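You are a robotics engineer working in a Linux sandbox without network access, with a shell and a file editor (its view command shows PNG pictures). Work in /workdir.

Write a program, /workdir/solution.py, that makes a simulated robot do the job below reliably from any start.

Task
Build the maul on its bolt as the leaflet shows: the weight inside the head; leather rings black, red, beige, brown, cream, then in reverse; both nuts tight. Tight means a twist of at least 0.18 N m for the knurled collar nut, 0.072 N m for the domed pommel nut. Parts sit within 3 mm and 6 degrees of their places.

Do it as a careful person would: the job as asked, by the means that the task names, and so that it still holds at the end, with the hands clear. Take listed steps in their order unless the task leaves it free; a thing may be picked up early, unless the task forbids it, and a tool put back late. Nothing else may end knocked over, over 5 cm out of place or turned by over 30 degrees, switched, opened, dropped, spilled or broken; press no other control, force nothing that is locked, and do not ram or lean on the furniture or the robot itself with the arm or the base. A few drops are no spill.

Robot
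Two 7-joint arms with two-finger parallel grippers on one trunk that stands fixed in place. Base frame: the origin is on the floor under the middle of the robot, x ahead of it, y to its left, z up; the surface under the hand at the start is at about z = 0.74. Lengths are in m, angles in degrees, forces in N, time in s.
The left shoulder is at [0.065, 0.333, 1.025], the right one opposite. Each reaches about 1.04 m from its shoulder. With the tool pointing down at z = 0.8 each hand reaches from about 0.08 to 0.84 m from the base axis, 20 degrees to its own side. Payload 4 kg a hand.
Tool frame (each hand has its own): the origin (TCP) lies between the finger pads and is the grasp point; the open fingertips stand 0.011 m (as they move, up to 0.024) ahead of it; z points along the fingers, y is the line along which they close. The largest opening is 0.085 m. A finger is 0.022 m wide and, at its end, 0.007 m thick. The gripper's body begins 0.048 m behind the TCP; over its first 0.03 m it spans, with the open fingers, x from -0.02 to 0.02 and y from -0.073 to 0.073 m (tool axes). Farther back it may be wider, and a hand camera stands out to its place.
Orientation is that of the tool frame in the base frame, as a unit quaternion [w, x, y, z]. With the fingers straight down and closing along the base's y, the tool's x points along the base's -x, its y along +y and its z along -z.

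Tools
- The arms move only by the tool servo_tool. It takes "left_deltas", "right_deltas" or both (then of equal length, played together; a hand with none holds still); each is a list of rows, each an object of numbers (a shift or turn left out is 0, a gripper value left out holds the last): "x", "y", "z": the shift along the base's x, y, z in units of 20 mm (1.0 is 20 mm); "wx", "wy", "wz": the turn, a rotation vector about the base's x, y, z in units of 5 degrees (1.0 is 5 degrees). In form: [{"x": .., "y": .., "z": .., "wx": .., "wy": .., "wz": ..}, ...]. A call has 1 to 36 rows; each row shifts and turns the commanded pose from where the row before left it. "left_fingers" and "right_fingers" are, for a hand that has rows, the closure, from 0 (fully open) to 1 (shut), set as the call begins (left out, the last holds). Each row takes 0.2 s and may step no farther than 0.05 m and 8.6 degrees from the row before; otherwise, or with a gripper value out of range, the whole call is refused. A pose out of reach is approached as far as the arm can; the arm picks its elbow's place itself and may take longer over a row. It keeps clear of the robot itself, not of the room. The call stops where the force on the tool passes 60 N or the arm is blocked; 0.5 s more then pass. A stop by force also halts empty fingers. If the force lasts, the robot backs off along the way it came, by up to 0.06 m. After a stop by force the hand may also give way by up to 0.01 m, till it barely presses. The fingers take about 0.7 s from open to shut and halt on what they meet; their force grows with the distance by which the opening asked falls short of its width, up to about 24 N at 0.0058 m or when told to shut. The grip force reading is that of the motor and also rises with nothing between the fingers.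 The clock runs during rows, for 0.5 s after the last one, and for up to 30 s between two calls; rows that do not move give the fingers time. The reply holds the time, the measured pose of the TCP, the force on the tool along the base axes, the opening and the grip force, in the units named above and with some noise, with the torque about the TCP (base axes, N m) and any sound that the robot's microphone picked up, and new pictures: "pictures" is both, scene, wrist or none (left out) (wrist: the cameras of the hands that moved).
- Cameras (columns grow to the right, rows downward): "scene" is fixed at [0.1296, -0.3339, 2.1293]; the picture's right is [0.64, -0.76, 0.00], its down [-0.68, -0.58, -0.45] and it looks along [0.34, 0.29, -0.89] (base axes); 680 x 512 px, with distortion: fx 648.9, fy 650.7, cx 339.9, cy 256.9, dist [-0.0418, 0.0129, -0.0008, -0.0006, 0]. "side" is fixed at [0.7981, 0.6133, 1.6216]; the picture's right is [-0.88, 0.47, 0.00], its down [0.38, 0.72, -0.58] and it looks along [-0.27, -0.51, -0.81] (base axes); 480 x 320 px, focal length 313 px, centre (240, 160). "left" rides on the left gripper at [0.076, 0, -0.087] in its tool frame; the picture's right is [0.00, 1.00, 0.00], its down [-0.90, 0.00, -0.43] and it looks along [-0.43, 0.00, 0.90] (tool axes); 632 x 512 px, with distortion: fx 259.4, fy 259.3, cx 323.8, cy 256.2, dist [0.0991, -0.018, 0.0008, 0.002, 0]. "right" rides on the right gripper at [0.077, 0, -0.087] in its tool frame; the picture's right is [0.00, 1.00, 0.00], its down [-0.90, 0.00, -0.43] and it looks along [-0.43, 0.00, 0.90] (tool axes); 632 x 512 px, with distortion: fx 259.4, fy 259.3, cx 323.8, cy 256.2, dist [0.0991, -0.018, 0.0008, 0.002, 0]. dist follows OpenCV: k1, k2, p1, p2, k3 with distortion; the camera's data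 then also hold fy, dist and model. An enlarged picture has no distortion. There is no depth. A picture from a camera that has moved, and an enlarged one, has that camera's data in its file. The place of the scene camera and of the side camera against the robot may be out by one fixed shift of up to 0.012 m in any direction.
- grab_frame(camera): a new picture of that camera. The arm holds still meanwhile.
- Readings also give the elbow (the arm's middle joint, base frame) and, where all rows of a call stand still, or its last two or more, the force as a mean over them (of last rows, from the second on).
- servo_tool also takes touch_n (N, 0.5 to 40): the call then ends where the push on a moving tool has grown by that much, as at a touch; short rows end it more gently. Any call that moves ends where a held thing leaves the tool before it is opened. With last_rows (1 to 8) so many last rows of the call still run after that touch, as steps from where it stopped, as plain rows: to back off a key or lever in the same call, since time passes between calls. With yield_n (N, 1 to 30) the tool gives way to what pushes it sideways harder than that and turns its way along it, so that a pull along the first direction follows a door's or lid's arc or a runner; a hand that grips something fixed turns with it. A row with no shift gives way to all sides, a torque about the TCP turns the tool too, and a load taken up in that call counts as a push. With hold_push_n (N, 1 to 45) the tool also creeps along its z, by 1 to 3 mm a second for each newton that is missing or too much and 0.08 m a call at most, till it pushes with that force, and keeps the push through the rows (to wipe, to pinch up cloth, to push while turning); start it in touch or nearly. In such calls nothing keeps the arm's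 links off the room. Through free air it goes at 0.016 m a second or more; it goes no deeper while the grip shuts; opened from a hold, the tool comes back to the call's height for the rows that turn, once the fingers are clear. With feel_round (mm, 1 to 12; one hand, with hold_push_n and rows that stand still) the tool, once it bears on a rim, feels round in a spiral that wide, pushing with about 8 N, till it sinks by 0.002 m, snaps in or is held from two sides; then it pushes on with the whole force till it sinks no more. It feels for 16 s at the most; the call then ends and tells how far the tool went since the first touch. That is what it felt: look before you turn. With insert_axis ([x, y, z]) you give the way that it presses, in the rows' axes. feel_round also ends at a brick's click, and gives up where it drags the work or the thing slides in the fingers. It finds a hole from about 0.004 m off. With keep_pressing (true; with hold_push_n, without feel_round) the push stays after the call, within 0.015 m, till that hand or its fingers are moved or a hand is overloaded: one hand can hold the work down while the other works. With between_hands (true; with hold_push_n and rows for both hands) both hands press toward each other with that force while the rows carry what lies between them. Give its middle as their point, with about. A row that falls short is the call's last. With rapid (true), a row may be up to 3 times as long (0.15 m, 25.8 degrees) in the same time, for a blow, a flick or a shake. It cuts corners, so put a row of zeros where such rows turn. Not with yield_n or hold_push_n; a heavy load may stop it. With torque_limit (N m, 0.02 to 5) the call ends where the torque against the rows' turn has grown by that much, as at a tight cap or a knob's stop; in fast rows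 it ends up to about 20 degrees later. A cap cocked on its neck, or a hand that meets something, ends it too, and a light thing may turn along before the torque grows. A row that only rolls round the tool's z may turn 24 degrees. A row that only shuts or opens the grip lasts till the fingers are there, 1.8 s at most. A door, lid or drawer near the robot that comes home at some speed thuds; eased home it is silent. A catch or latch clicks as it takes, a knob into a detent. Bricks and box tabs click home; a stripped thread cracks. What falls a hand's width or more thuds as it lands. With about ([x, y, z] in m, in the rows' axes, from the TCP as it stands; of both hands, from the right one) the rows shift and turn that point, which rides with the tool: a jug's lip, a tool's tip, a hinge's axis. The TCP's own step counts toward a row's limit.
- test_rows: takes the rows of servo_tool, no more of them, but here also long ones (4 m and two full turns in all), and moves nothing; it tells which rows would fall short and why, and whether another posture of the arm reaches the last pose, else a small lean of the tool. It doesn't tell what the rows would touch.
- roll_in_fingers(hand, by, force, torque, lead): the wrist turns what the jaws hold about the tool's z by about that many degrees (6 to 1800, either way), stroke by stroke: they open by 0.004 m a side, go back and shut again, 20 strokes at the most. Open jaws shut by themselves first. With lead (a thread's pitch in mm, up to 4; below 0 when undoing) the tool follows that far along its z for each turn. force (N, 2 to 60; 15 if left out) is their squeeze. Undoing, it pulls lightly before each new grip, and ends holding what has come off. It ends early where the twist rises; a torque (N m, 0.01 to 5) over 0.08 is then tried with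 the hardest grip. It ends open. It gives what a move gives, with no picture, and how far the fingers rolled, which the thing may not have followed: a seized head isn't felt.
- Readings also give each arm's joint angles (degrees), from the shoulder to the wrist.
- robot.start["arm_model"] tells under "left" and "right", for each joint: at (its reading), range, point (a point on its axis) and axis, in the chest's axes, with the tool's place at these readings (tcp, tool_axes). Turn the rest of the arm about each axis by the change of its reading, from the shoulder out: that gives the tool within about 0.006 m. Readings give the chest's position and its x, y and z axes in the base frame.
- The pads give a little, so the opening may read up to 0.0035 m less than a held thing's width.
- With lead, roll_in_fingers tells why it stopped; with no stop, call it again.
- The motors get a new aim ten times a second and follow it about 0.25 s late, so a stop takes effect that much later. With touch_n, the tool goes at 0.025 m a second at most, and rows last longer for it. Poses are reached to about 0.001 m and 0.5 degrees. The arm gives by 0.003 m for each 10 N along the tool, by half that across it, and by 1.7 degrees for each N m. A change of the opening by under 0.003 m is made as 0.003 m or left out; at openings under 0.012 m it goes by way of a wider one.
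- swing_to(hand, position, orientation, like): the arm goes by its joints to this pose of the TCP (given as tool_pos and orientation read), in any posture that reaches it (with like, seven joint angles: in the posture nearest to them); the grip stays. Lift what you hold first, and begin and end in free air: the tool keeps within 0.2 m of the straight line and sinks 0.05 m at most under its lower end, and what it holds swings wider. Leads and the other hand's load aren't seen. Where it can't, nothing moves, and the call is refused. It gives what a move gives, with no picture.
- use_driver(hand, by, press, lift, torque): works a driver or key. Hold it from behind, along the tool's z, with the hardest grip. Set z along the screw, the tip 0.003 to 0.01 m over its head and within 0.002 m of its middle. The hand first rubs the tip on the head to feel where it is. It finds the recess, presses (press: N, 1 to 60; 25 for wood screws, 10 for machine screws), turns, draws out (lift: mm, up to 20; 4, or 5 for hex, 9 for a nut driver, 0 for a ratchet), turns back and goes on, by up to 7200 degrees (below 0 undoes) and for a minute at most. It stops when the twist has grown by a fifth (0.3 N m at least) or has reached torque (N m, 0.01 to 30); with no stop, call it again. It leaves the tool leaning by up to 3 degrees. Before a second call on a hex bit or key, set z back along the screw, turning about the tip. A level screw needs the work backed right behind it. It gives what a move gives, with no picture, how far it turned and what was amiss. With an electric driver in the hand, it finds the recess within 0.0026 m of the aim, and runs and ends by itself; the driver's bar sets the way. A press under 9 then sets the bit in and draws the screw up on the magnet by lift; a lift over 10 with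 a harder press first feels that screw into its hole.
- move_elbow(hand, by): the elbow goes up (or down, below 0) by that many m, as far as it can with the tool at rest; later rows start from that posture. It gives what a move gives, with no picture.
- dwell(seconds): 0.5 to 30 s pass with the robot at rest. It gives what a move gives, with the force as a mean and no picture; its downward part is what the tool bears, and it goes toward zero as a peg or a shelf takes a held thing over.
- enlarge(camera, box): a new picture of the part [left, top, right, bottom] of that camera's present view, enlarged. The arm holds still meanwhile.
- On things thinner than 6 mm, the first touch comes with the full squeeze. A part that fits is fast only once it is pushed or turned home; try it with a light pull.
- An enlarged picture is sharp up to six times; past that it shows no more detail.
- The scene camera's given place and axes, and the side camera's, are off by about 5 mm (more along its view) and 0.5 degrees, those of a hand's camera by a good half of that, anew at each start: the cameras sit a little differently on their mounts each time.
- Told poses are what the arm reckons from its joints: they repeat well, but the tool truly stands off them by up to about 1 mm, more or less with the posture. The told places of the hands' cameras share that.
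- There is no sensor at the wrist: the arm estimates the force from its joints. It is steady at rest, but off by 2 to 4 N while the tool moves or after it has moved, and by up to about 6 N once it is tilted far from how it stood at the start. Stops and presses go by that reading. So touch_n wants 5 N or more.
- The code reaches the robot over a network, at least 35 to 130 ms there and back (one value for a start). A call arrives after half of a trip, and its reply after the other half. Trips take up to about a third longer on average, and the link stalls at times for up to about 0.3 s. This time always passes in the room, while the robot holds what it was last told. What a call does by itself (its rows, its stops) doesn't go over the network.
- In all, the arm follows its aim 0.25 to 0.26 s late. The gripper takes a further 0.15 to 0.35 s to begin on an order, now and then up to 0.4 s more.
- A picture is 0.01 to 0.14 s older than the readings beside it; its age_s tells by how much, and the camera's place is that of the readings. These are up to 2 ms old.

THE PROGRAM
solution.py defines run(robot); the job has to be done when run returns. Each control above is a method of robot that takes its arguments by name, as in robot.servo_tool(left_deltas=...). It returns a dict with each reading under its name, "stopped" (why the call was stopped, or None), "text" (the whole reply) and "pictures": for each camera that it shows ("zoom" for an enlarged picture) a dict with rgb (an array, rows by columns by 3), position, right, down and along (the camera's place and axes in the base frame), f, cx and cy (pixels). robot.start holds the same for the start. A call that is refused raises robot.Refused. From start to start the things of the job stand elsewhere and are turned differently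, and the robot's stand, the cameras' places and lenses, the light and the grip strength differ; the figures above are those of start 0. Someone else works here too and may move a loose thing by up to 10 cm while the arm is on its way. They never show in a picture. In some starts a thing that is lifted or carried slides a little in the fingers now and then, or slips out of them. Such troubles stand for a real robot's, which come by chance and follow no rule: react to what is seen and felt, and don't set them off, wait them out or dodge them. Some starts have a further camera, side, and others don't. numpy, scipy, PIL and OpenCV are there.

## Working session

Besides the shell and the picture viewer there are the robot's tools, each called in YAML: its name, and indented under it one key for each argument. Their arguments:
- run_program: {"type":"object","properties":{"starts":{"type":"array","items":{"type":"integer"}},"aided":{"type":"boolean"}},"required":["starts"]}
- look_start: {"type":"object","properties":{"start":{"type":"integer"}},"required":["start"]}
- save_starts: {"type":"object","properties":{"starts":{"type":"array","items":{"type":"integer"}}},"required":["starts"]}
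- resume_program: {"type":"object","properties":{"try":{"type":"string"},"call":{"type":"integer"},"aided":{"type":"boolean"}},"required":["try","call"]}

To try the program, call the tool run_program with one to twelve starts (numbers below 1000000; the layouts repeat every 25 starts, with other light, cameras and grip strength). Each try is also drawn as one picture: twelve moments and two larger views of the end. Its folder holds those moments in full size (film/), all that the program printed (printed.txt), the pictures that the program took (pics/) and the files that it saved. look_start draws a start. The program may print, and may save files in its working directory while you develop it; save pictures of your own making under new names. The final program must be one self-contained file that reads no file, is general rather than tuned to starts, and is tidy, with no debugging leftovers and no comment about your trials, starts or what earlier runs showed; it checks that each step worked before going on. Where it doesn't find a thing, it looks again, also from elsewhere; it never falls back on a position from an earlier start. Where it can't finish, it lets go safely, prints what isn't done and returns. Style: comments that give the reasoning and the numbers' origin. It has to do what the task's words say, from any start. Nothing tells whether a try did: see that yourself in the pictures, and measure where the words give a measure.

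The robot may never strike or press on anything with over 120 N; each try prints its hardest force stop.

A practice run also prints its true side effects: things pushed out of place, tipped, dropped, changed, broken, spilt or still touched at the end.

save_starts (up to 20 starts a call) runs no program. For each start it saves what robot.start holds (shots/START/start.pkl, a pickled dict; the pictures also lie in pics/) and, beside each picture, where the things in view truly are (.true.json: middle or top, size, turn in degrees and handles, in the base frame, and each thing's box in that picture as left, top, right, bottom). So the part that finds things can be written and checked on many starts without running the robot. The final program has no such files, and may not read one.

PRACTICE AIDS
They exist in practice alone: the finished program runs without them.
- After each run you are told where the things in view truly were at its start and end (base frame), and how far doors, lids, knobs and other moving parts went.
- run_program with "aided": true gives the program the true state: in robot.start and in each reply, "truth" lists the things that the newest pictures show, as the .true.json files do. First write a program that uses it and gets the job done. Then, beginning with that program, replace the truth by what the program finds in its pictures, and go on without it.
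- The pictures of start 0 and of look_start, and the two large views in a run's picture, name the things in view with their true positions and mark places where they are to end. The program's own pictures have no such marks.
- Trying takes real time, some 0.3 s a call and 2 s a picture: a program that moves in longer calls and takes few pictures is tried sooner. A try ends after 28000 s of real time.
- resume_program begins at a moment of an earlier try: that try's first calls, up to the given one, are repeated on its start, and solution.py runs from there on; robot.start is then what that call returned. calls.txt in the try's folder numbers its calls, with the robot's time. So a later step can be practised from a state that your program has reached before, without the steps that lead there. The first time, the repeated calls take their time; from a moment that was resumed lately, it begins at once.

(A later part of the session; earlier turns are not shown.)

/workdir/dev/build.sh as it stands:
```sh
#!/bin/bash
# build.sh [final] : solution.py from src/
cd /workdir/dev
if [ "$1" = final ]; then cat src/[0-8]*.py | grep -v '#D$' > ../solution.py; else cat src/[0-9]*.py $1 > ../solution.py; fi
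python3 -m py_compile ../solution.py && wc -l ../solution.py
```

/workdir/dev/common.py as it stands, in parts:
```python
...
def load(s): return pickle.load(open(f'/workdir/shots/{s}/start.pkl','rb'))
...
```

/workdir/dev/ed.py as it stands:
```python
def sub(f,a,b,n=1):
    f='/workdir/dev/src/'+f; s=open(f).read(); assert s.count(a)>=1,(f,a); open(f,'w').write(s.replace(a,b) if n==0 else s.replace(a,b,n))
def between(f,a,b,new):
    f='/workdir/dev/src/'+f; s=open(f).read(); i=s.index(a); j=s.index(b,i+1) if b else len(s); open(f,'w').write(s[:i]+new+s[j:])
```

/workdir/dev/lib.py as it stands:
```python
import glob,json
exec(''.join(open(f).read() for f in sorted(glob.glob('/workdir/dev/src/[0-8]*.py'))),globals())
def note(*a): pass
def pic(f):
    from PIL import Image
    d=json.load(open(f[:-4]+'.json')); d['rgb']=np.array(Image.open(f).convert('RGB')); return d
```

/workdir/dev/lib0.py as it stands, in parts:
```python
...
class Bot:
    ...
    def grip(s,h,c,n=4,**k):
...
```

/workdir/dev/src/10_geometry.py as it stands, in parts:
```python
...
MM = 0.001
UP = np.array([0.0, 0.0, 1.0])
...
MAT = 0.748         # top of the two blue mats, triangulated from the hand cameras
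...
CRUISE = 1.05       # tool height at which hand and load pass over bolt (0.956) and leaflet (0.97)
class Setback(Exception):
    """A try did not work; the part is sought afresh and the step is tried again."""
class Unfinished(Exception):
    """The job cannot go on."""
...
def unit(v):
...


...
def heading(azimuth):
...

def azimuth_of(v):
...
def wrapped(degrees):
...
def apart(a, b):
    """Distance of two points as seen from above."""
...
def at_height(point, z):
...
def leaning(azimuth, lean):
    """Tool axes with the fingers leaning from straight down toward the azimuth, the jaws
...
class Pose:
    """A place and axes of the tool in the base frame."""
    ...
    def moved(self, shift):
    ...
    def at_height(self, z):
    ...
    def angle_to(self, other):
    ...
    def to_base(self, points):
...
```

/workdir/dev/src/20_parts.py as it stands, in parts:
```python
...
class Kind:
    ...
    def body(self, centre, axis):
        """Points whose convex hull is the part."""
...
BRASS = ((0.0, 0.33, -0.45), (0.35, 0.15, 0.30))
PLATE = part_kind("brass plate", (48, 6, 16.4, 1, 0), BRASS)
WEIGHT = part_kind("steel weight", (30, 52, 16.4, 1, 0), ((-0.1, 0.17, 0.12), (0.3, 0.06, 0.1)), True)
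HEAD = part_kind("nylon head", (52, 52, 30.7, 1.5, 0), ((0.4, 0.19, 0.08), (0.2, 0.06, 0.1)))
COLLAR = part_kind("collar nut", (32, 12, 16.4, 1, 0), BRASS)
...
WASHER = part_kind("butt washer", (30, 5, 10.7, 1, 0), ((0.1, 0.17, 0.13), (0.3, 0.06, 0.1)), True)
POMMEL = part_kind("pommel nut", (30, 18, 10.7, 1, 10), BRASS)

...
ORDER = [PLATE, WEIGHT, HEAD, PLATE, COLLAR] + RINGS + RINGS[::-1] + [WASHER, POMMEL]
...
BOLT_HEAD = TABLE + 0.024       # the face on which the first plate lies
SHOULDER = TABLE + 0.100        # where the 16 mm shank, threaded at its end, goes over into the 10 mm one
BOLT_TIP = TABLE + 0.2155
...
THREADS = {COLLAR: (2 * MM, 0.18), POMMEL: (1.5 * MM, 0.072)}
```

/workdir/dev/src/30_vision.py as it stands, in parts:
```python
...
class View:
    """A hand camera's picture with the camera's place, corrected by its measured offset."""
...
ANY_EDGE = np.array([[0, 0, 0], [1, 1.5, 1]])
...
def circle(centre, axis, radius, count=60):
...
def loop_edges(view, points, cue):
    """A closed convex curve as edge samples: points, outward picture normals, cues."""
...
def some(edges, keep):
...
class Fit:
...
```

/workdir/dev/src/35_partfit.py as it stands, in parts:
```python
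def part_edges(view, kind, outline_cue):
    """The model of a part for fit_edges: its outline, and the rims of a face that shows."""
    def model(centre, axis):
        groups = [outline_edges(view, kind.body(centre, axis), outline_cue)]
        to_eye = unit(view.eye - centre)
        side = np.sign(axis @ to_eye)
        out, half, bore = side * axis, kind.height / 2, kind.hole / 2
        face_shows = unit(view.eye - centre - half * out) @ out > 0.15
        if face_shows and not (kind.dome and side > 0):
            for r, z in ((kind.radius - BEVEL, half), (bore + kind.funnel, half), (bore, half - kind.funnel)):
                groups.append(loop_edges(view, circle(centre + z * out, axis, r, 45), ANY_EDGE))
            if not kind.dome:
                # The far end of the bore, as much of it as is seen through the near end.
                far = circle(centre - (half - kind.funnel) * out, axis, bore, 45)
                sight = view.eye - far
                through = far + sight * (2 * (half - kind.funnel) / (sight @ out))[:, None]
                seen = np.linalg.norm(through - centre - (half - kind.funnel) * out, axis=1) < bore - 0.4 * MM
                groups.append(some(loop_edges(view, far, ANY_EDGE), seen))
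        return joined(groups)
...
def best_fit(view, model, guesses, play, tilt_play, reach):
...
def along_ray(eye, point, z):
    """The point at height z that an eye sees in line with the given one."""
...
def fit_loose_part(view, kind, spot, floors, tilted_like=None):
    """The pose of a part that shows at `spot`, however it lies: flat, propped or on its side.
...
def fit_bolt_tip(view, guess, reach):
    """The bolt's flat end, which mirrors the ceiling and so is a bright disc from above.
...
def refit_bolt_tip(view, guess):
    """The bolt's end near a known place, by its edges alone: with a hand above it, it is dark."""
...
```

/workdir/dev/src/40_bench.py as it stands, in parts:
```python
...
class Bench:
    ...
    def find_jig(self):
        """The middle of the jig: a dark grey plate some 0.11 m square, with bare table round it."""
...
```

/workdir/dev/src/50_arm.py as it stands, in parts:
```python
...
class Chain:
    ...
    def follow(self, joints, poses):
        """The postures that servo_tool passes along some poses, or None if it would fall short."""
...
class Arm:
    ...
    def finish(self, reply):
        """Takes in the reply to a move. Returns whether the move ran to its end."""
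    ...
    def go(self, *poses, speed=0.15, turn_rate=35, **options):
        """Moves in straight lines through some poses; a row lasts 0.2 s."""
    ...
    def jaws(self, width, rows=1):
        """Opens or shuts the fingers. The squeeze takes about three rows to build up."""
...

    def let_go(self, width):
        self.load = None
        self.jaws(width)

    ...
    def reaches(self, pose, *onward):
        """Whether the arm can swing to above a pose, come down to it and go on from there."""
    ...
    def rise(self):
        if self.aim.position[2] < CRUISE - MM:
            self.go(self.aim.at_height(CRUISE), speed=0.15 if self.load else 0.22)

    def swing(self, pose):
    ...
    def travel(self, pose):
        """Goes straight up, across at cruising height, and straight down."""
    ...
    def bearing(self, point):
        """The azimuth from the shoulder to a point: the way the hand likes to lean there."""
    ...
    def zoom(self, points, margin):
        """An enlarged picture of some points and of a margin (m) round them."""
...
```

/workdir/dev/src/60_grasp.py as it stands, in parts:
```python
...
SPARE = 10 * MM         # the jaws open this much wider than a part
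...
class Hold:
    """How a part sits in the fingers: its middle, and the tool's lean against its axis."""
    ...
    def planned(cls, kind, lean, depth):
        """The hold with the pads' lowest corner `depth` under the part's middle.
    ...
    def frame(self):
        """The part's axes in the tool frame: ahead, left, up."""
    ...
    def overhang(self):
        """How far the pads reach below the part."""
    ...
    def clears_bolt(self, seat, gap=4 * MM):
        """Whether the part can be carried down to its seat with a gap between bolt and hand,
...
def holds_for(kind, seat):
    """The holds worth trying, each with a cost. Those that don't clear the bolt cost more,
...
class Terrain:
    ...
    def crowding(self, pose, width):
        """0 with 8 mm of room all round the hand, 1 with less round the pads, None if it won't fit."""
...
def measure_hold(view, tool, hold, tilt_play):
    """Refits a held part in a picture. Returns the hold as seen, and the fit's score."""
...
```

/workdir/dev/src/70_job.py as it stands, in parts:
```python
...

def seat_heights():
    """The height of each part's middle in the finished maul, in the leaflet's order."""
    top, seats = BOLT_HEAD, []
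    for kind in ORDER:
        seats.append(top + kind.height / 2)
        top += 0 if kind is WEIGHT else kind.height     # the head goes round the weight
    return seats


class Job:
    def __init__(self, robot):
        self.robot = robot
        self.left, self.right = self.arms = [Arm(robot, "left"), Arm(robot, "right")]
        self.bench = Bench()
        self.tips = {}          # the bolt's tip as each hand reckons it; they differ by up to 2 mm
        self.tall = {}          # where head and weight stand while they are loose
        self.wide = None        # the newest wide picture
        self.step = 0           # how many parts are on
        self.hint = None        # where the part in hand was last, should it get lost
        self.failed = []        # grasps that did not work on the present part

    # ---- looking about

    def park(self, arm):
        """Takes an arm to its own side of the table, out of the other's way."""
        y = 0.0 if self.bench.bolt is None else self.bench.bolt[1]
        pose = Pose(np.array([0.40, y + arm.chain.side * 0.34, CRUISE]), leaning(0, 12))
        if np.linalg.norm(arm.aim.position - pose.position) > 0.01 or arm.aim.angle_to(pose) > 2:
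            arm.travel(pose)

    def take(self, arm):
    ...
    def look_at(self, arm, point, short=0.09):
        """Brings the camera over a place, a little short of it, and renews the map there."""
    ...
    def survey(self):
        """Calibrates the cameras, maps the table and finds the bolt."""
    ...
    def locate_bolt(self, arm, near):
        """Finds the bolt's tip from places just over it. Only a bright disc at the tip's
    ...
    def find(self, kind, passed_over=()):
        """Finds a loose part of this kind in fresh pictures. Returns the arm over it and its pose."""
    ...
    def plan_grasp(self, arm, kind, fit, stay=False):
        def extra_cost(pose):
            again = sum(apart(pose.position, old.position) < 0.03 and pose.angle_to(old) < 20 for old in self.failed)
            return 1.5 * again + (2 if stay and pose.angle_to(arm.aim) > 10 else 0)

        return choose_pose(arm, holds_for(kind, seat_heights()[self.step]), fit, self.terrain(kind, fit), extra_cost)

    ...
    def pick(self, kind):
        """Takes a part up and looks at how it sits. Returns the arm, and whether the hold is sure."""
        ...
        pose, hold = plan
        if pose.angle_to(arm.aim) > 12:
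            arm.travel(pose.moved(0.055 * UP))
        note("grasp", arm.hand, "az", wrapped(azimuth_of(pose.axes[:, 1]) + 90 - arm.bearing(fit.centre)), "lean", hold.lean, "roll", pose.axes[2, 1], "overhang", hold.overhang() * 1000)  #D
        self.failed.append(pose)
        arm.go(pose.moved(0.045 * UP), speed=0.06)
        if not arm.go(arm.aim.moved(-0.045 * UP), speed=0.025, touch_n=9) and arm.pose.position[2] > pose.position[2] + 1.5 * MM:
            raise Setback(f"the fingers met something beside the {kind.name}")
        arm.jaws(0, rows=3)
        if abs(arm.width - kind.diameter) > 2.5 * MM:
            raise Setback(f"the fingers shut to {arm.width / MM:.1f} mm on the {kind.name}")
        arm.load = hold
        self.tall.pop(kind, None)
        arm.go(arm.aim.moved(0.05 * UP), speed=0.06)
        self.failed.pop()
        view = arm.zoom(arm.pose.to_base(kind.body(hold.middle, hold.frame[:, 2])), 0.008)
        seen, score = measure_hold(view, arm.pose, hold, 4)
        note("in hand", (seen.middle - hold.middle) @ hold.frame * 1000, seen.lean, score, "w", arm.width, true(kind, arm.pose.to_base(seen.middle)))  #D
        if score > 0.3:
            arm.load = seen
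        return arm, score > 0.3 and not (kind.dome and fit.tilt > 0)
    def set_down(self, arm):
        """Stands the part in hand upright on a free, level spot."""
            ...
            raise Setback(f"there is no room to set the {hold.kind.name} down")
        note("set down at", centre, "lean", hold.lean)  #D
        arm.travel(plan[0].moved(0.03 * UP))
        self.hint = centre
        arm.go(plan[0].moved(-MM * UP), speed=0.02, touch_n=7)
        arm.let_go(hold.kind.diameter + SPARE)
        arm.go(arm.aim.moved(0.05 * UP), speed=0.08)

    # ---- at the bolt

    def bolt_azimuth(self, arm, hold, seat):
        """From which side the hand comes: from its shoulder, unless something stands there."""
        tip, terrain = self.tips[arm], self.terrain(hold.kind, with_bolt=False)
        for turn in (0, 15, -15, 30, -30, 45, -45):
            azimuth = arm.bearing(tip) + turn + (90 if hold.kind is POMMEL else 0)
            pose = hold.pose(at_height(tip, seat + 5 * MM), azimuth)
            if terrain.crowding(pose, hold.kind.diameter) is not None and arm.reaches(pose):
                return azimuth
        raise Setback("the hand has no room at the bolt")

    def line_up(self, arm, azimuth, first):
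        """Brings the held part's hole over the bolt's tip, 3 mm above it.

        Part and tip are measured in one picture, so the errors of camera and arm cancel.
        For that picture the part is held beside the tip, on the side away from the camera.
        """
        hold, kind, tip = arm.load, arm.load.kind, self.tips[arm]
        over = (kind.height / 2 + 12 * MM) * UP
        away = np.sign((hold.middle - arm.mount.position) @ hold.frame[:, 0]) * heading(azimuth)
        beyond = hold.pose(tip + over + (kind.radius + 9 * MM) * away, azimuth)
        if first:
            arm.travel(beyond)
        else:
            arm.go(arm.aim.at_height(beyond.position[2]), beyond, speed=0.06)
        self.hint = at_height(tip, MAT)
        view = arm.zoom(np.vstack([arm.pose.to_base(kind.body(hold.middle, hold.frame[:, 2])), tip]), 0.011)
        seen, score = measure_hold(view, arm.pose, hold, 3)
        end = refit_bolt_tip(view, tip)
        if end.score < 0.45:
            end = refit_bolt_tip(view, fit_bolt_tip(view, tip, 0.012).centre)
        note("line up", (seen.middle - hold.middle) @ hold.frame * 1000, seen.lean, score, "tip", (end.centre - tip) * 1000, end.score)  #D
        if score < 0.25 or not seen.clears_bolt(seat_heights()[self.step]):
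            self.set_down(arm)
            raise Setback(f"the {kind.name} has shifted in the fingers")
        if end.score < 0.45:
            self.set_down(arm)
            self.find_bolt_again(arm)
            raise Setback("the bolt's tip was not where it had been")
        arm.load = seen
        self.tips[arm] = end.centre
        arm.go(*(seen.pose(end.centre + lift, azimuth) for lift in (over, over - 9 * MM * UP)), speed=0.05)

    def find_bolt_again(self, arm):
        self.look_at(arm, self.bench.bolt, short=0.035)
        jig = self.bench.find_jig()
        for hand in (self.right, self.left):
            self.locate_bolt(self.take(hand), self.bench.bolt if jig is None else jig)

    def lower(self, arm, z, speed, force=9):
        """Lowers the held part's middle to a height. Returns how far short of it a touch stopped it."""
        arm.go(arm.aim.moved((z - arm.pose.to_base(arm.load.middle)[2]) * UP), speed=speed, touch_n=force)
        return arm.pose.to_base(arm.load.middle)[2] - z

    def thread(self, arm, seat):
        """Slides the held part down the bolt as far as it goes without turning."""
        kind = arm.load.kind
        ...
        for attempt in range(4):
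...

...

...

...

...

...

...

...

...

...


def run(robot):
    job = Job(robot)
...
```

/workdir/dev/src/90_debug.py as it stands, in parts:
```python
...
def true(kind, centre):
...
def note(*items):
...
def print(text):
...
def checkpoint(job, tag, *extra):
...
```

View /workdir/view/m.png

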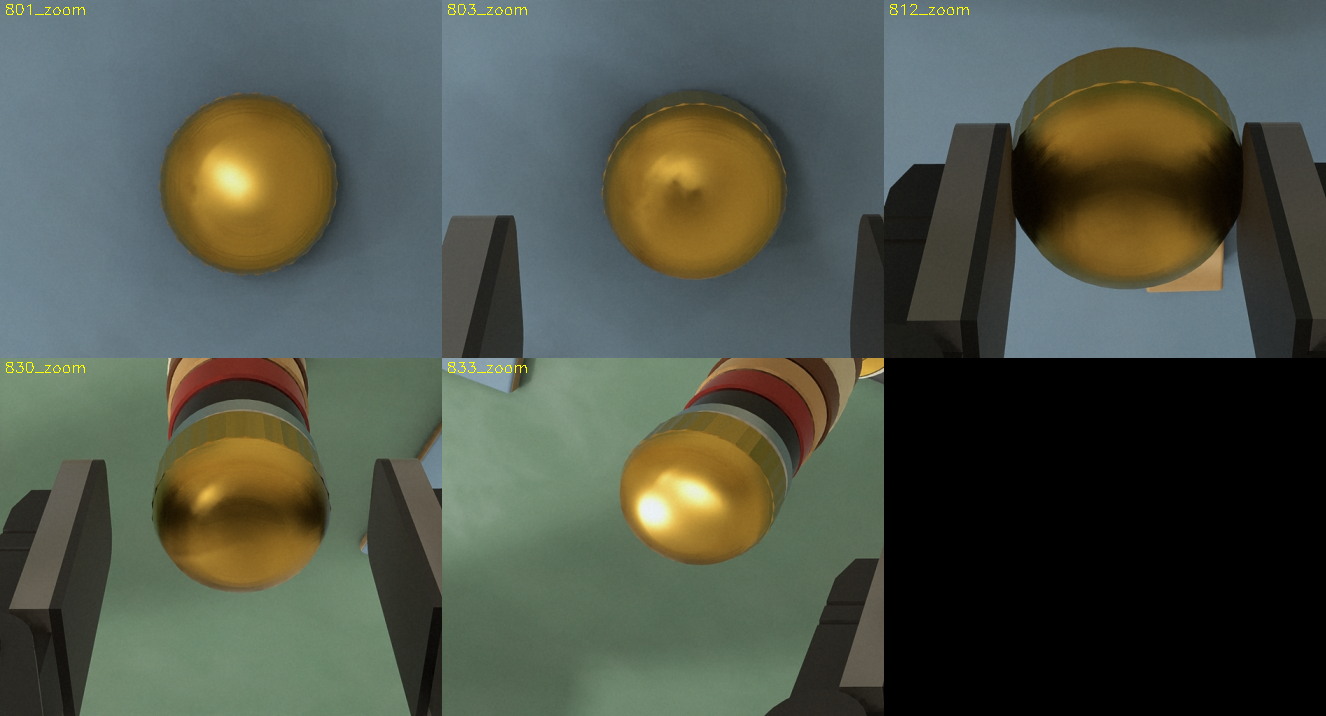

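```bash
cd /workdir/dev; python3 - <<'E'
from ed import *
sub('20_parts.py','''(30, 18, 10.7, 1, 10), BRASS)''','''(30.8, 18, 10.7, 1, 8), ((-0.05, 0.42, -0.62), (0.3, 0.1, 0.2)))''')
sub('35_partfit.py','''        if face_shows and not (kind.dome and side > 0):
''','''        if kind.dome:
            # The near side of the rim where the skirt meets the dome.
            rim = circle(centre + (half - kind.dome) * axis, axis, kind.radius - 0.2 * MM)
            facing = np.sum(unit(rim - rim.mean(axis=0)) * unit(view.eye - rim), axis=1) > 0.05
            groups.append(some(loop_edges(view, rim, ANY_EDGE), facing))
        if face_shows and not (kind.dome and side > 0):
''')
E
cat > t19.py <<'E'
from lib import *
off=np.array([-2.85,-1.6,1.2])*MM
P='../runs/027_start7/pics/'
for n in (801,803):
    v=View(pic(P+f'{n}_zoom.png'),off); c=np.array([.681,-.355,.757])
    f=fit_loose_part(v,POMMEL,along_ray(v.eye,c,MAT),[MAT]); print(n,(f.centre-c)*1000,f.tilt,f.score)
E
OMP_NUM_THREADS=1 python3 t19.py; grep -h "identify" ../runs/02[3-7]*/log.txt | grep colour | cut -c1-200 | head -50
```

```text
801 [-1.52357773 -0.69125272  2.13468513] 7.8604427827006305 0.6334142141035312
803 [-0.58318483 -1.00511699  0.22507567] 0.0 0.6317760401380808
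identify butt washer [624.9 -363.7 750.5] 0 0.574 {err -0.1 1.3 -7.5 tilt 0 yaw -90.0} colour [50.1 17.7 19.8]
identify butt washer [624.8 -363.6 750.5] 0 0.571 {err -0.2 1.4 -7.5 tilt 0 yaw -90.0} colour [48.7 17.6 19.9]
identify butt washer [624.9 -363.5 750.5] 0 0.565 {err -0.1 1.5 -7.5 tilt 0 yaw -90.0} colour [49.2 18.1 19.8]
identify butt washer [624.6 -363.6 750.5] 0 0.572 {err -0.4 1.4 -7.5 tilt 0 yaw -90.0} colour [49.7 18.0 19.7]
identify butt washer [625.0 -364.0 750.5] 0 0.568 {err -0.0 1.0 -7.5 tilt 0 yaw -90.0} colour [48.9 18.1 19.8]
identify butt washer [624.6 -363.4 750.5] 0 0.564 {err -0.4 1.6 -7.5 tilt 0 yaw -90.0} colour [49.2 17.9 19.8]
identify butt washer [624.9 -363.7 750.5] 0 0.582 {err -0.1 1.3 -7.5 tilt 0 yaw -90.0} colour [48.9 18.0 19.6]
identify butt washer [625.0 -363.7 750.5] 0 0.569 {err -0.0 1.3 -7.5 tilt 0 yaw -90.0} colour [48.8 18.0 20.0]
identify butt washer [624.8 -363.7 750.5] 0 0.568 {err -0.2 1.3 -7.5 tilt 0 yaw -90.0} colour [48.9 17.9 19.5]
identify butt washer [624.5 -363.6 750.5] 0 0.569 {err -0.5 1.4 -7.5 tilt 0 yaw -90.0} colour [49.0 17.8 19.3]
identify butt washer [624.7 -363.8 750.5] 0 0.603 {err -0.3 1.2 -7.5 tilt 0 yaw -90.0} colour [47.4 17.5 20.4]
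identify pommel nut [681.6 -353.2 761.7] 22.3 0.757 {err -0.4 2.8 4.7 tilt 0 yaw -38.0} colour [-9.7 44.5 -67.9]
```

```bash
cd /workdir/dev; cat data.py | head -40; ls ../shots | wc -l; python3 - <<'E'
import json,glob,os
for s in range(25):
    T={}
    for f in glob.glob(f'../shots/{s}/pics/*.true.json'):
        d=json.load(open(f))
        for t in (d if isinstance(d,list) else d.get('things',[])):
            T[(t['name'],tuple(t.get('centre',t.get('top',[]))))]=t
    b=[t for t in T.values() if 'bolt' in t['name'] or 'jig' in t['name']]
    p=[(t['name'].split()[-2],t.get('tilt')) for t in T.values() if t.get('tilt',0)>3]
    print(s,[(t['name'],t.get('centre')) for t in b],p)
E
```

```text
import pickle,cv2,numpy as np,glob
def dataset(s):
    d=pickle.load(open(glob.glob(f'/workdir/runs/016_start{s}/data.pkl')[0],'rb'))
    for e in d['log']:
        e['cam']['rgb']=cv2.imdecode(e['png'],1)
    return d
STARTS=[3,12,14,22,23,33]
def sheet(ims,cols,out,sc=1.0,labels=None):
    H=max(i.shape[0] for i in ims);W=max(i.shape[1] for i in ims);T=[]
    for k,i in enumerate(ims):
        if i.ndim==2: i=np.dstack([i]*3)
        t=np.zeros((H,W,3),np.uint8);t[:i.shape[0],:i.shape[1]]=i
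        t=cv2.resize(t,None,fx=sc,fy=sc,interpolation=cv2.INTER_AREA if sc<1 else cv2.INTER_CUBIC)
        if labels: cv2.putText(t,str(labels[k]),(3,12),0,0.42,(255,255,0),1)
        T.append(t)
    while len(T)%cols:T.append(T[0]*0)
    cv2.imwrite('/workdir/view/'+out,np.vstack([np.hstack(T[i:i+cols]) for i in range(0,len(T),cols)])[:,:,::-1])
def kind_of(name):
    import lib
    for k,v in dict(plate='PLATE',weight='WEIGHT',nylon='HEAD',collar='COLLAR',black='BLACK',red='RED',beige='BEIGE',brown='BROWN',cream='CREAM',washer='WASHER',pommel='POMMEL').items():
        if k in name.split(): return getattr(lib,v)
def padview(d,h):
    es=[e for e in d['log'] if e['hand']==h and e['tag']=='pad']; c=dict(es[0]['cam']); f=620.; cx,cy=316.,150.
    u,v=np.meshgrid(np.arange(632,dtype=np.float32),np.arange(400,dtype=np.float32)); im=np.zeros((400,632,3),np.uint8)
    for e in es:
        k=e['cam']; a=cv2.remap(cv2.GaussianBlur(k['rgb'],(0,0),0.6),(u-cx)/f*k['f']+k['cx'],(v-cy)/f*k['f']+k['cy'],cv2.INTER_LINEAR,borderMode=cv2.BORDER_REPLICATE)
        m=(u>cx) if k['cx']<100 else (u<=cx); im[m]=a[m]
    c.update(rgb=im,f=f,cx=cx,cy=cy); return c,es[0]['pose']
def overlay(cam,v,model,f,size=300,sc=1.4):
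    X=model(f.centre,f.axis)[0]; uv=v.project(X); c=(uv.max(0)+uv.min(0))/2; half=max(np.ptp(uv,axis=0))*0.7; k=size*sc/2/half
    M=np.array([[k,0,size*sc/2-k*c[0]],[0,k,size*sc/2-k*c[1]]]); im=cv2.warpAffine(cam['rgb'],M,(int(size*sc),)*2,flags=cv2.INTER_CUBIC)
    for u in uv@M[:,:2].T+M[:,2]: cv2.circle(im,tuple(np.round(u).astype(int)),1,(255,0,255),-1)
    return im
25
0 [] [('leather', 31), ('collar', 23)]
1 [] [('leather', 26), ('leather', 24), ('leather', 23)]
2 [] [('leather', 19)]
3 [] [('steel', 90), ('leather', 28)]
4 [] [('leather', 28), ('leather', 26)]
5 [] [('steel', 90), ('leather', 23)]
6 [] []
7 [] [('leather', 22), ('leather', 21)]
8 [] [('leather', 25), ('leather', 30)]
9 [] [('leather', 20)]
10 [] [('leather', 20), ('leather', 22), ('leather', 20)]
11 [] [('nylon', 14), ('leather', 27), ('leather', 24), ('leather', 28)]
12 [] [('nylon', 14), ('steel', 90), ('leather', 18), ('leather', 30)]
13 [] [('leather', 23), ('leather', 28), ('leather', 24), ('collar', 20)]
14 [] []
15 [] [('nylon', 12), ('steel', 90)]
16 [] [('leather', 30)]
17 [] [('nylon', 14), ('leather', 29)]
18 [] [('nylon', 15), ('steel', 90), ('leather', 27), ('leather', 25), ('leather', 24), ('leather', 26)]
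19 [] [('nylon', 15), ('leather', 26), ('leather', 21), ('leather', 22)]
20 [] [('nylon', 17)]
21 [] [('nylon', 13), ('leather', 26), ('collar', 24)]
22 [] [('nylon', 13), ('leather', 29), ('collar', 20)]
23 [] [('leather', 24), ('leather', 24)]
24 [] [('nylon', 15), ('leather', 20)]
```

```bash
cd /workdir/dev; cp -r src /tmp/src_v1; python3 - <<'E'
from ed import *
between('70_job.py','    # ---- at the bolt','def run(robot):','''    # ---- at the bolt

    def bolt_azimuth(self, arm, hold):
        """From which side the hand comes: from its shoulder, unless something stands there."""
        kind, tip = hold.kind, self.tips[arm]
        terrain, centre = self.terrain(kind, with_bolt=False), at_height(tip, self.seat + 5 * MM)
        # The nuts need room for the turns that follow.
        onward = {COLLAR: [*range(-15, -SWING - 1, -15), *range(15 - SWING, SWING + 16, 15)],
                  POMMEL: range(-30, -FIRST_TURN - 1, -30)}.get(kind, [])
        for turn in (0, 15, -15, 30, -30, 45, -45):
            azimuth = arm.bearing(tip) + turn + (FIRST_TURN / 2 - 30 if kind is POMMEL else 0)
            poses = [hold.pose(centre, azimuth + later) for later in (0, *onward)]
            if all(terrain.crowding(pose, kind.diameter) is not None for pose in poses) and arm.reaches(*poses):
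                return azimuth
        raise Setback("the hand has no room at the bolt")

    def line_up(self, arm, azimuth):
        """Brings the held part's hole over the bolt's tip, 3 mm above it.

        Part and tip are measured in one picture, so the errors of camera and arm cancel.
        For that picture the part is held beside the tip, on the side away from the camera.
        """
        hold, kind, tip = arm.load, arm.load.kind, self.tips[arm]
        over = (kind.height / 2 + 12 * MM) * UP
        away = np.sign((hold.middle - arm.mount.position) @ hold.frame[:, 0]) * heading(azimuth)
        beyond = hold.pose(tip + over + (kind.radius + 9 * MM) * away, azimuth)
        if self.threading:
            self.withdraw(arm)
            arm.go(beyond, speed=0.06)
        else:
            arm.travel(beyond)
        self.hint = at_height(tip, MAT)
        view = arm.zoom(np.vstack([arm.pose.to_base(kind.body(hold.middle, hold.frame[:, 2])), tip]), 0.011)
        seen, score = measure_hold(view, arm.pose, hold, 3)
        end = refit_bolt_tip(view, tip)
        if end.score < 0.45:
            end = refit_bolt_tip(view, fit_bolt_tip(view, tip, 0.012).centre)
        note("line up", (seen.middle - hold.middle) @ hold.frame * 1000, seen.lean, score, "tip", (end.centre - tip) * 1000, end.score)  #D
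        if score < 0.25 or not seen.clears_bolt(self.seat):
            raise Setback(f"the {kind.name} has shifted in the fingers")
        arm.load = seen
        if end.score < 0.45:
            self.set_down(arm)
            self.find_bolt_again(arm)
            raise Setback("the bolt's tip was not where it had been")
        self.tips[arm], self.threading = end.centre, arm
        arm.go(*(seen.pose(end.centre + lift, azimuth) for lift in (over, over - 9 * MM * UP)), speed=0.05)

    def find_bolt_again(self, arm):
        self.look_at(arm, self.bench.bolt, short=0.035)
        jig = self.bench.find_jig()
        for hand in (self.right, self.left):
            self.locate_bolt(self.take(hand), self.bench.bolt if jig is None else jig)

    def carry_to_height(self, arm, z, speed, force=9):
        """Raises or lowers the held part's middle. Returns how far off a touch stopped it, if one did."""
        free = arm.go(arm.aim.moved((z - arm.pose.to_base(arm.load.middle)[2]) * UP), speed=speed, touch_n=force)
        return 0 if free else abs(arm.pose.to_base(arm.load.middle)[2] - z)

    def withdraw(self, arm):
        """Draws the held part off the bolt. The jig stands loose, so a part that sticks is left on."""
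        kind = arm.load.kind
        if self.carry_to_height(arm, BOLT_TIP + kind.height / 2 + 12 * MM, 0.025, 12) > 8 * MM:
            arm.let_go(kind.diameter + SPARE)
            raise Setback(f"the {kind.name} sticks on the bolt")
        self.threading = None

    def thread(self, arm):
        """Slides the held part down the bolt as far as it goes without turning."""
        kind, half = arm.load.kind, arm.load.kind.height / 2
        azimuth = self.bolt_azimuth(arm, arm.load)
        for _ in range(4):
            self.line_up(arm, azimuth)
            if kind in THREADS:     # a little past where the thread begins, so that it is felt
                goal = half + (BOLT_TIP - 2 * MM if kind is POMMEL else SHOULDER - MM)
            else:
                goal = self.seat + max(arm.load.overhang() + MM, 0.7 * MM)
            # Slowly where the hole meets an edge: the tip, the shoulder and, for the head, the weight.
            edges = [BOLT_TIP, SHOULDER] + [BOLT_HEAD + PLATE.height + WEIGHT.height] * (kind is HEAD)
            legs = [(z + half + dz, speed, 9) for z in edges for dz, speed in ((3 * MM, 0.025), (-5 * MM, 0.008))][1:]
            last = (goal, 0.008, 6) if kind in THREADS else (goal, 0.025, 9)
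            for z, speed, force in [leg for leg in legs if leg[0] > goal + 2 * MM] + [last]:
                short = self.carry_to_height(arm, z, speed, force)
                note("  lowered", z * 1000, "short", short * 1000, "F", arm.reply[arm.hand + "_wrist_force"], true(kind, arm.pose.to_base(arm.load.middle)))  #D
                if short > 1.5 * MM:
                    break
            if z + short < goal + (3.5 if kind in THREADS else 2) * MM:
                return azimuth
        raise Setback(f"the {kind.name} does not go down the bolt")

    def height_on_bolt(self, arm):
        """How high the present part is on the bolt, or None if it isn't seen on it from three sides."""
        kind, tip = self.kind, self.tips[arm]
        heights = self.seat + np.arange(-2, 30, 2) * MM
        for turn in (0, 35, -35):
            # From 0.1 m beside the bolt, a height shows as a shift. At 0.845 the fingers pass over any part.
            azimuth = arm.bearing(tip) + turn
            pose = Pose(at_height(tip, max(self.seat + 0.045, 0.845)) - 0.1 * heading(azimuth), leaning(azimuth, 35))
            if turn == 0 and apart(arm.aim.position, tip) < 0.03 and pose.angle_to(arm.aim) < 25:
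                arm.go(arm.aim.at_height(pose.position[2]), pose, speed=0.1)
            else:
                arm.travel(pose)
            view = arm.zoom(np.array([at_height(tip, z) for z in heights[[0, -1]]]), kind.radius + 0.012)
            fit = best_fit(view, part_edges(view, kind, ANY_EDGE), [Fit(at_height(tip, z), UP) for z in heights],
                           [0.7 * MM, 0.7 * MM, 1.5 * MM], 1, 0.8 * MM)
            note("on bolt", (fit.centre - at_height(tip, self.seat)) * 1000, fit.score, true(kind, fit.centre))  #D
            if fit.score > 0.33:
                return fit.centre[2]
        return None

    def take_on_bolt(self, arm, height):
        """Grips the present part where it sits on the bolt. Returns the hand's azimuth."""
        kind = self.kind
        hold = Hold.planned(kind, 0 if kind is POMMEL else 38, min(kind.height / 2 - 2 * MM, 7 * MM))
        azimuth = self.bolt_azimuth(arm, hold)
        pose = hold.pose(at_height(self.tips[arm], height), azimuth)
        arm.jaws(kind.diameter + SPARE)
        arm.travel(pose.moved(0.02 * UP))
        arm.go(pose, speed=0.025, touch_n=9)
        arm.grip(hold)
        return azimuth

    # ---- the nuts

    def stroke(self, arm, pivot, degrees, drop=0.0, rate=42, **options):
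        """Swings the hand round the bolt; below 0 is clockwise, which screws a nut down."""
        start, shares = arm.aim, np.linspace(0, 1, int(abs(degrees) / (0.19 * rate)) + 2)[1:]
        return arm.go(*(start.turned(pivot, degrees * share).moved(-drop * share * UP) for share in shares),
                      turn_rate=rate, **options)

    def screw_collar(self, arm, azimuth):
        """Runs the held collar down. The bolt stands too far out of it for the wrist's roll, so
        the whole hand swings round the bolt, a quarter turn at a time. Returns whether it came tight."""
        pitch, tight = THREADS[COLLAR]
        centre = arm.pose.to_base(arm.load.middle)
        hold = Hold.planned(COLLAR, 38, COLLAR.height / 2 - 2 * MM)
        degrees, rate = SWING, 42
        for count in range(36):     # the thread has six turns
            before = arm.pose
            drop = np.clip(centre[2] - self.seat, 0, pitch * degrees / 360)
            free = self.stroke(arm, centre, -degrees, drop, rate, torque_limit=1.5 * tight)
            turned = before.angle_to(arm.pose)
            centre = at_height(centre, max(centre[2] - pitch * turned / 360, self.seat))
            if count % 6 == 0 or not free: note("stroke", count, "z", centre[2] * 1000, turned, free, rate, "M", arm.twist)  #D
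            arm.let_go(COLLAR.diameter + SPARE)
            if not free and rate < 20:
                return True
            # A stop in a quick stroke may be the arm's own friction, so a slow one tries it again.
            degrees, rate = (2 * SWING, 42) if free else (24, 10)
            # The twist reads true only once the joints move the stroke's way: hence a short run-up.
            now, begin = azimuth_of(arm.aim.axes[:, 2]), azimuth - SWING + degrees
            arm.go(hold.pose(centre, now))
            self.stroke(arm, centre, wrapped(begin - now) + 6)
            arm.go(hold.pose(centre, begin))
            arm.grip(hold, rows=2)
        arm.let_go(COLLAR.diameter + SPARE)
        return False

    def screw_pommel(self, arm, azimuth):
        """Screws the held pommel on with the wrist's roll. Returns whether it came tight."""
        pitch, tight = THREADS[POMMEL]
        centre = arm.pose.to_base(arm.load.middle)
        # Nothing but the thread keeps it on the tip, so it is not let go before that has taken.
        self.stroke(arm, centre, -FIRST_TURN, pitch * FIRST_TURN / 360, torque_limit=0.3)
        centre = arm.pose.to_base(arm.load.middle)
        arm.let_go(POMMEL.diameter + SPARE)
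        arm.go(Hold.planned(POMMEL, 0, POMMEL.height / 2 - 1.5 * MM).pose(centre, azimuth - FIRST_TURN + 60))
        for _ in range(5):      # a call makes two turns or more, and the thread has six
            reply = self.robot.roll_in_fingers(hand=arm.hand, by=1800, lead=pitch / MM, torque=1.6 * tight)
            arm.finish(reply)
            arm.aim = arm.pose
            note("roll", reply["fingers rolled"], reply["strokes"], reply["stopped"], arm.pose.position)  #D
            if reply["stopped"]:
                return "twist" in reply["stopped"]
        return False

    # ---- step by step

    def clear_hands(self):
        """After a setback: nothing in the fingers, and both hands up."""
        for arm in self.arms:
            if arm.load and arm is self.threading:
                if arm.load.kind in THREADS:
                    arm.let_go(arm.load.kind.diameter + SPARE)
                else:
                    self.withdraw(arm)
            if arm.load:
                self.set_down(arm)
            if arm.aim.position[2] < CRUISE - MM:
                arm.let_go(max(arm.width, self.kind.diameter + SPARE))
                arm.rise()

    def try_mounting(self):
        """One try at the present part, from wherever it is. Returns whether it is now in its place."""
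        kind, arm = self.kind, self.threading
        height = None if arm is None else self.height_on_bolt(self.take(arm))
        if height is None:
            self.threading = None
            arm, sure = self.pick(kind)
            if not (sure and arm.load.clears_bolt(self.seat)):
                self.set_down(arm)
                return False
            azimuth = self.thread(arm)
        elif kind in THREADS:
            azimuth = self.take_on_bolt(arm, height)
        elif height > self.seat + SEATED:
            self.take_on_bolt(arm, height)
            self.carry_to_height(arm, self.seat, 0.008, 12)
        else:
            return True
        if kind in THREADS:
            checkpoint(self, "screw", arm.hand, azimuth)  #D
            fast = (self.screw_collar if kind is COLLAR else self.screw_pommel)(arm, azimuth)
        else:
            fast = True
            arm.let_go(kind.diameter + SPARE)
        height = self.height_on_bolt(arm)
        return fast and height is not None and height < self.seat + SEATED

    def mount(self):
        """Puts the next part on."""
        self.hint = self.tall[self.kind].centre if self.kind in self.tall else None
        self.failed, self.threading, troubled = [], None, False
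        for _ in range(12):
            try:
                if troubled:
                    self.clear_hands()
                    troubled = False
                if self.try_mounting():
                    return
            except Setback as setback:
                print(f"Trying again: {setback}.")
                troubled = True
        raise Unfinished(f"the {self.kind.name} would not go on")

    def build(self):
        self.survey()
        for kind in (HEAD, WEIGHT):
            self.find(kind)
        self.assemble()

    def assemble(self):
        while self.step < len(ORDER):
            note("=====", self.step, ORDER[self.step].name, self.left.reply["t"], self.right.reply["t"])  #D
            checkpoint(self, "step")  #D
            self.mount()
            self.step += 1


''')
sub('70_job.py','''        self.failed = []        # grasps that did not work on the present part
''','''        self.failed = []        # grasps that did not work on the present part
        self.threading = None   # the arm that has brought the present part over the bolt

    @property
    def kind(self):
        return ORDER[self.step]

    @property
    def seat(self):
        return seat_heights()[self.step]
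''')
sub('70_job.py','''def seat_heights():''','''SEATED = 2.5 * MM       # inside the task's 3 mm; a picture gives a height to about 1 mm
SWING = 45              # degrees that the hand swings to either side to turn the collar
FIRST_TURN = 240        # degrees that the pommel is turned before it is first let go


def seat_heights():''')
sub('70_job.py','holds_for(kind, seat_heights()[self.step])','holds_for(kind, self.seat)')
sub('70_job.py','''        arm.jaws(0, rows=3)
        if abs(arm.width - kind.diameter) > 2.5 * MM:
            raise Setback(f"the fingers shut to {arm.width / MM:.1f} mm on the {kind.name}")
        arm.load = hold
''','''        arm.grip(hold)
''')
sub('50_arm.py','''    def let_go(self, width):''','''    def grip(self, hold, rows=3):
        self.jaws(0, rows)
        if abs(self.width - hold.kind.diameter) > 2.5 * MM:
            raise Setback(f"the fingers shut to {self.width / MM:.1f} mm on the {hold.kind.name}")
        self.load = hold

    def let_go(self, width):''')
sub('50_arm.py','''        if self.aim.position[2] < CRUISE - MM:
            self.go(self.aim.at_height(CRUISE), speed=0.15 if self.load else 0.22)
''','''        low = self.aim.position[2] < CRUISE - MM
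        if low and not self.go(self.aim.at_height(CRUISE), speed=0.15 if self.load else 0.22):
            raise Setback(f"the {self.hand} arm was stopped on its way up")
''')
E
grep -n "shut to 0.0" -B12 ../runs/023_start6/log.txt | cut -c1-220; ./build.sh
```

```text
259-   miss [0.3 -0.4 -0.5] 5 0.008
260-  lowered 955.5 short -0.334 F [-0.6 -1.2 1.5] {err 22.3 12.4 -16.8 tilt 0 yaw 115.0}
261-  lowered 885.7 short 0.766 F [0.7 -0.3 2.4] {err 22.3 12.9 -85.5 tilt 0 yaw 115.0}
262-on bolt [-0.790 0.035 1.111] 0.517 {err -0.4 2.7 1.1 tilt 0 yaw 121.0}
263-===== 10 cream ring 816.0 932.2
264-checkpoint 10 step t 932.2
265-identify cream ring [630.9 -359.4 753.0] 0 0.311 {err 9.9 -345.4 -132.0 tilt 0 yaw 121.0}
266-identify cream ring [720.5 -382.3 745.0] 0 0.398 {err 99.5 -368.3 -140.0 tilt 0 yaw 121.0}
267-identify cream ring [536.3 281.2 753.0] 0 0.662 {err 0.3 0.2 0.0 tilt 0 yaw -135.0}
268-   miss [-0.7 0.1 -0.3] 8 0.15
269-closer [536.4 282.2 753.1] 0 0.734 {err 0.4 1.2 0.1 tilt 0 yaw -135.0}
270-grasp left az 0 lean 35 roll 0 overhang -1.5
271:Trying again: the fingers shut to 0.0 mm on the cream ring.
1595 ../solution.py
```

```bash
cd /workdir; sed -n 271,285p runs/023_start6/log.txt | cut -c1-200; awk '$2>930 && $2<1000' runs/023_start6/calls.txt | cut -c1-110 | head -50
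```

```text
Trying again: the fingers shut to 0.0 mm on the cream ring.
   miss [-0.1 -0.4 -1.0] 7 0.22
identify cream ring [566.6 209.5 753.0] 0 0.692 {err 0.6 0.5 0.0 tilt 0 yaw -135.0}
   miss [-0.0 -0.1 -0.7] 8 0.15
closer [566.9 210.9 753.1] 0 0.745 {err 0.9 1.9 0.1 tilt 0 yaw -135.0}
grasp left az 0 lean 35 roll 1.39e-17 overhang -1.5
   miss [-0.7 0.1 -0.3] 1 0.06
   miss [0.1 -0.0 0.7] 5 0.06
in hand [0.4 -0.0 0.1] 35.3 0.733 w 0.0336 {err 0.6 1.0 -0.2 tilt 0 yaw -134.0}
   miss [-0.403 -0.242 0.800] 8 0.15
   miss [0.4 0.5 0.4] 2 0.15
line up [-0.0 0.0 -0.0] 35.4 0.682 tip [0.2 0.3 -0.0] 0.914
  lowered 955.5 short -0.0758 F [1.5 -0.1 1.1] {err 22.3 -14.5 -17.6 tilt 0 yaw -152.0}
  lowered 895.7 short 0.224 F [0.9 -0.5 1.9] {err 0.3 2.0 10.9 tilt 0 yaw 121.0}
   miss [-0.8 0.2 -0.2] 7 0.08
603 930.2 s servo_tool
604 932.2 s servo_tool
605 932.2 s enlarge
606 933.8 s servo_tool
607 935.9 s swing_to
608 937.3 s servo_tool
609 937.4 s grab_frame
610 937.6 s enlarge
611 938.1 s enlarge
612 940.3 s swing_to
613 942.0 s swing_to
614 943.3 s servo_tool
615 943.4 s grab_frame
616 943.6 s enlarge
617 945.9 s servo_tool
618 947.5 s swing_to
619 949.8 s servo_tool
620 949.8 s enlarge
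621 951.1 s servo_tool
622 953.4 s servo_tool
623 955.2 s servo_tool
624 956.5 s servo_tool
625 959.3 s servo_tool
626 960.8 s swing_to
627 963.5 s servo_tool
628 963.5 s grab_frame
629 963.8 s enlarge
630 966.1 s servo_tool
631 967.7 s swing_to
632 969.8 s servo_tool
633 970.0 s enlarge
634 971.2 s servo_tool
635 973.5 s servo_tool
636 975.1 s servo_tool
637 976.7 s servo_tool
638 976.7 s enlarge
639 979.1 s servo_tool
640 980.7 s swing_to
641 981.6 s servo_tool
642 981.7 s enlarge
643 983.2 s servo_tool
644 984.8 s servo_tool
645 987.8 s servo_tool
646 989.1 s servo_tool
647 991.1 s servo_tool
648 991.1 s enlarge
649 992.7 s servo_tool
650 994.3 s swing_to
651 995.7 s servo_tool
652 995.8 s grab_frame
```

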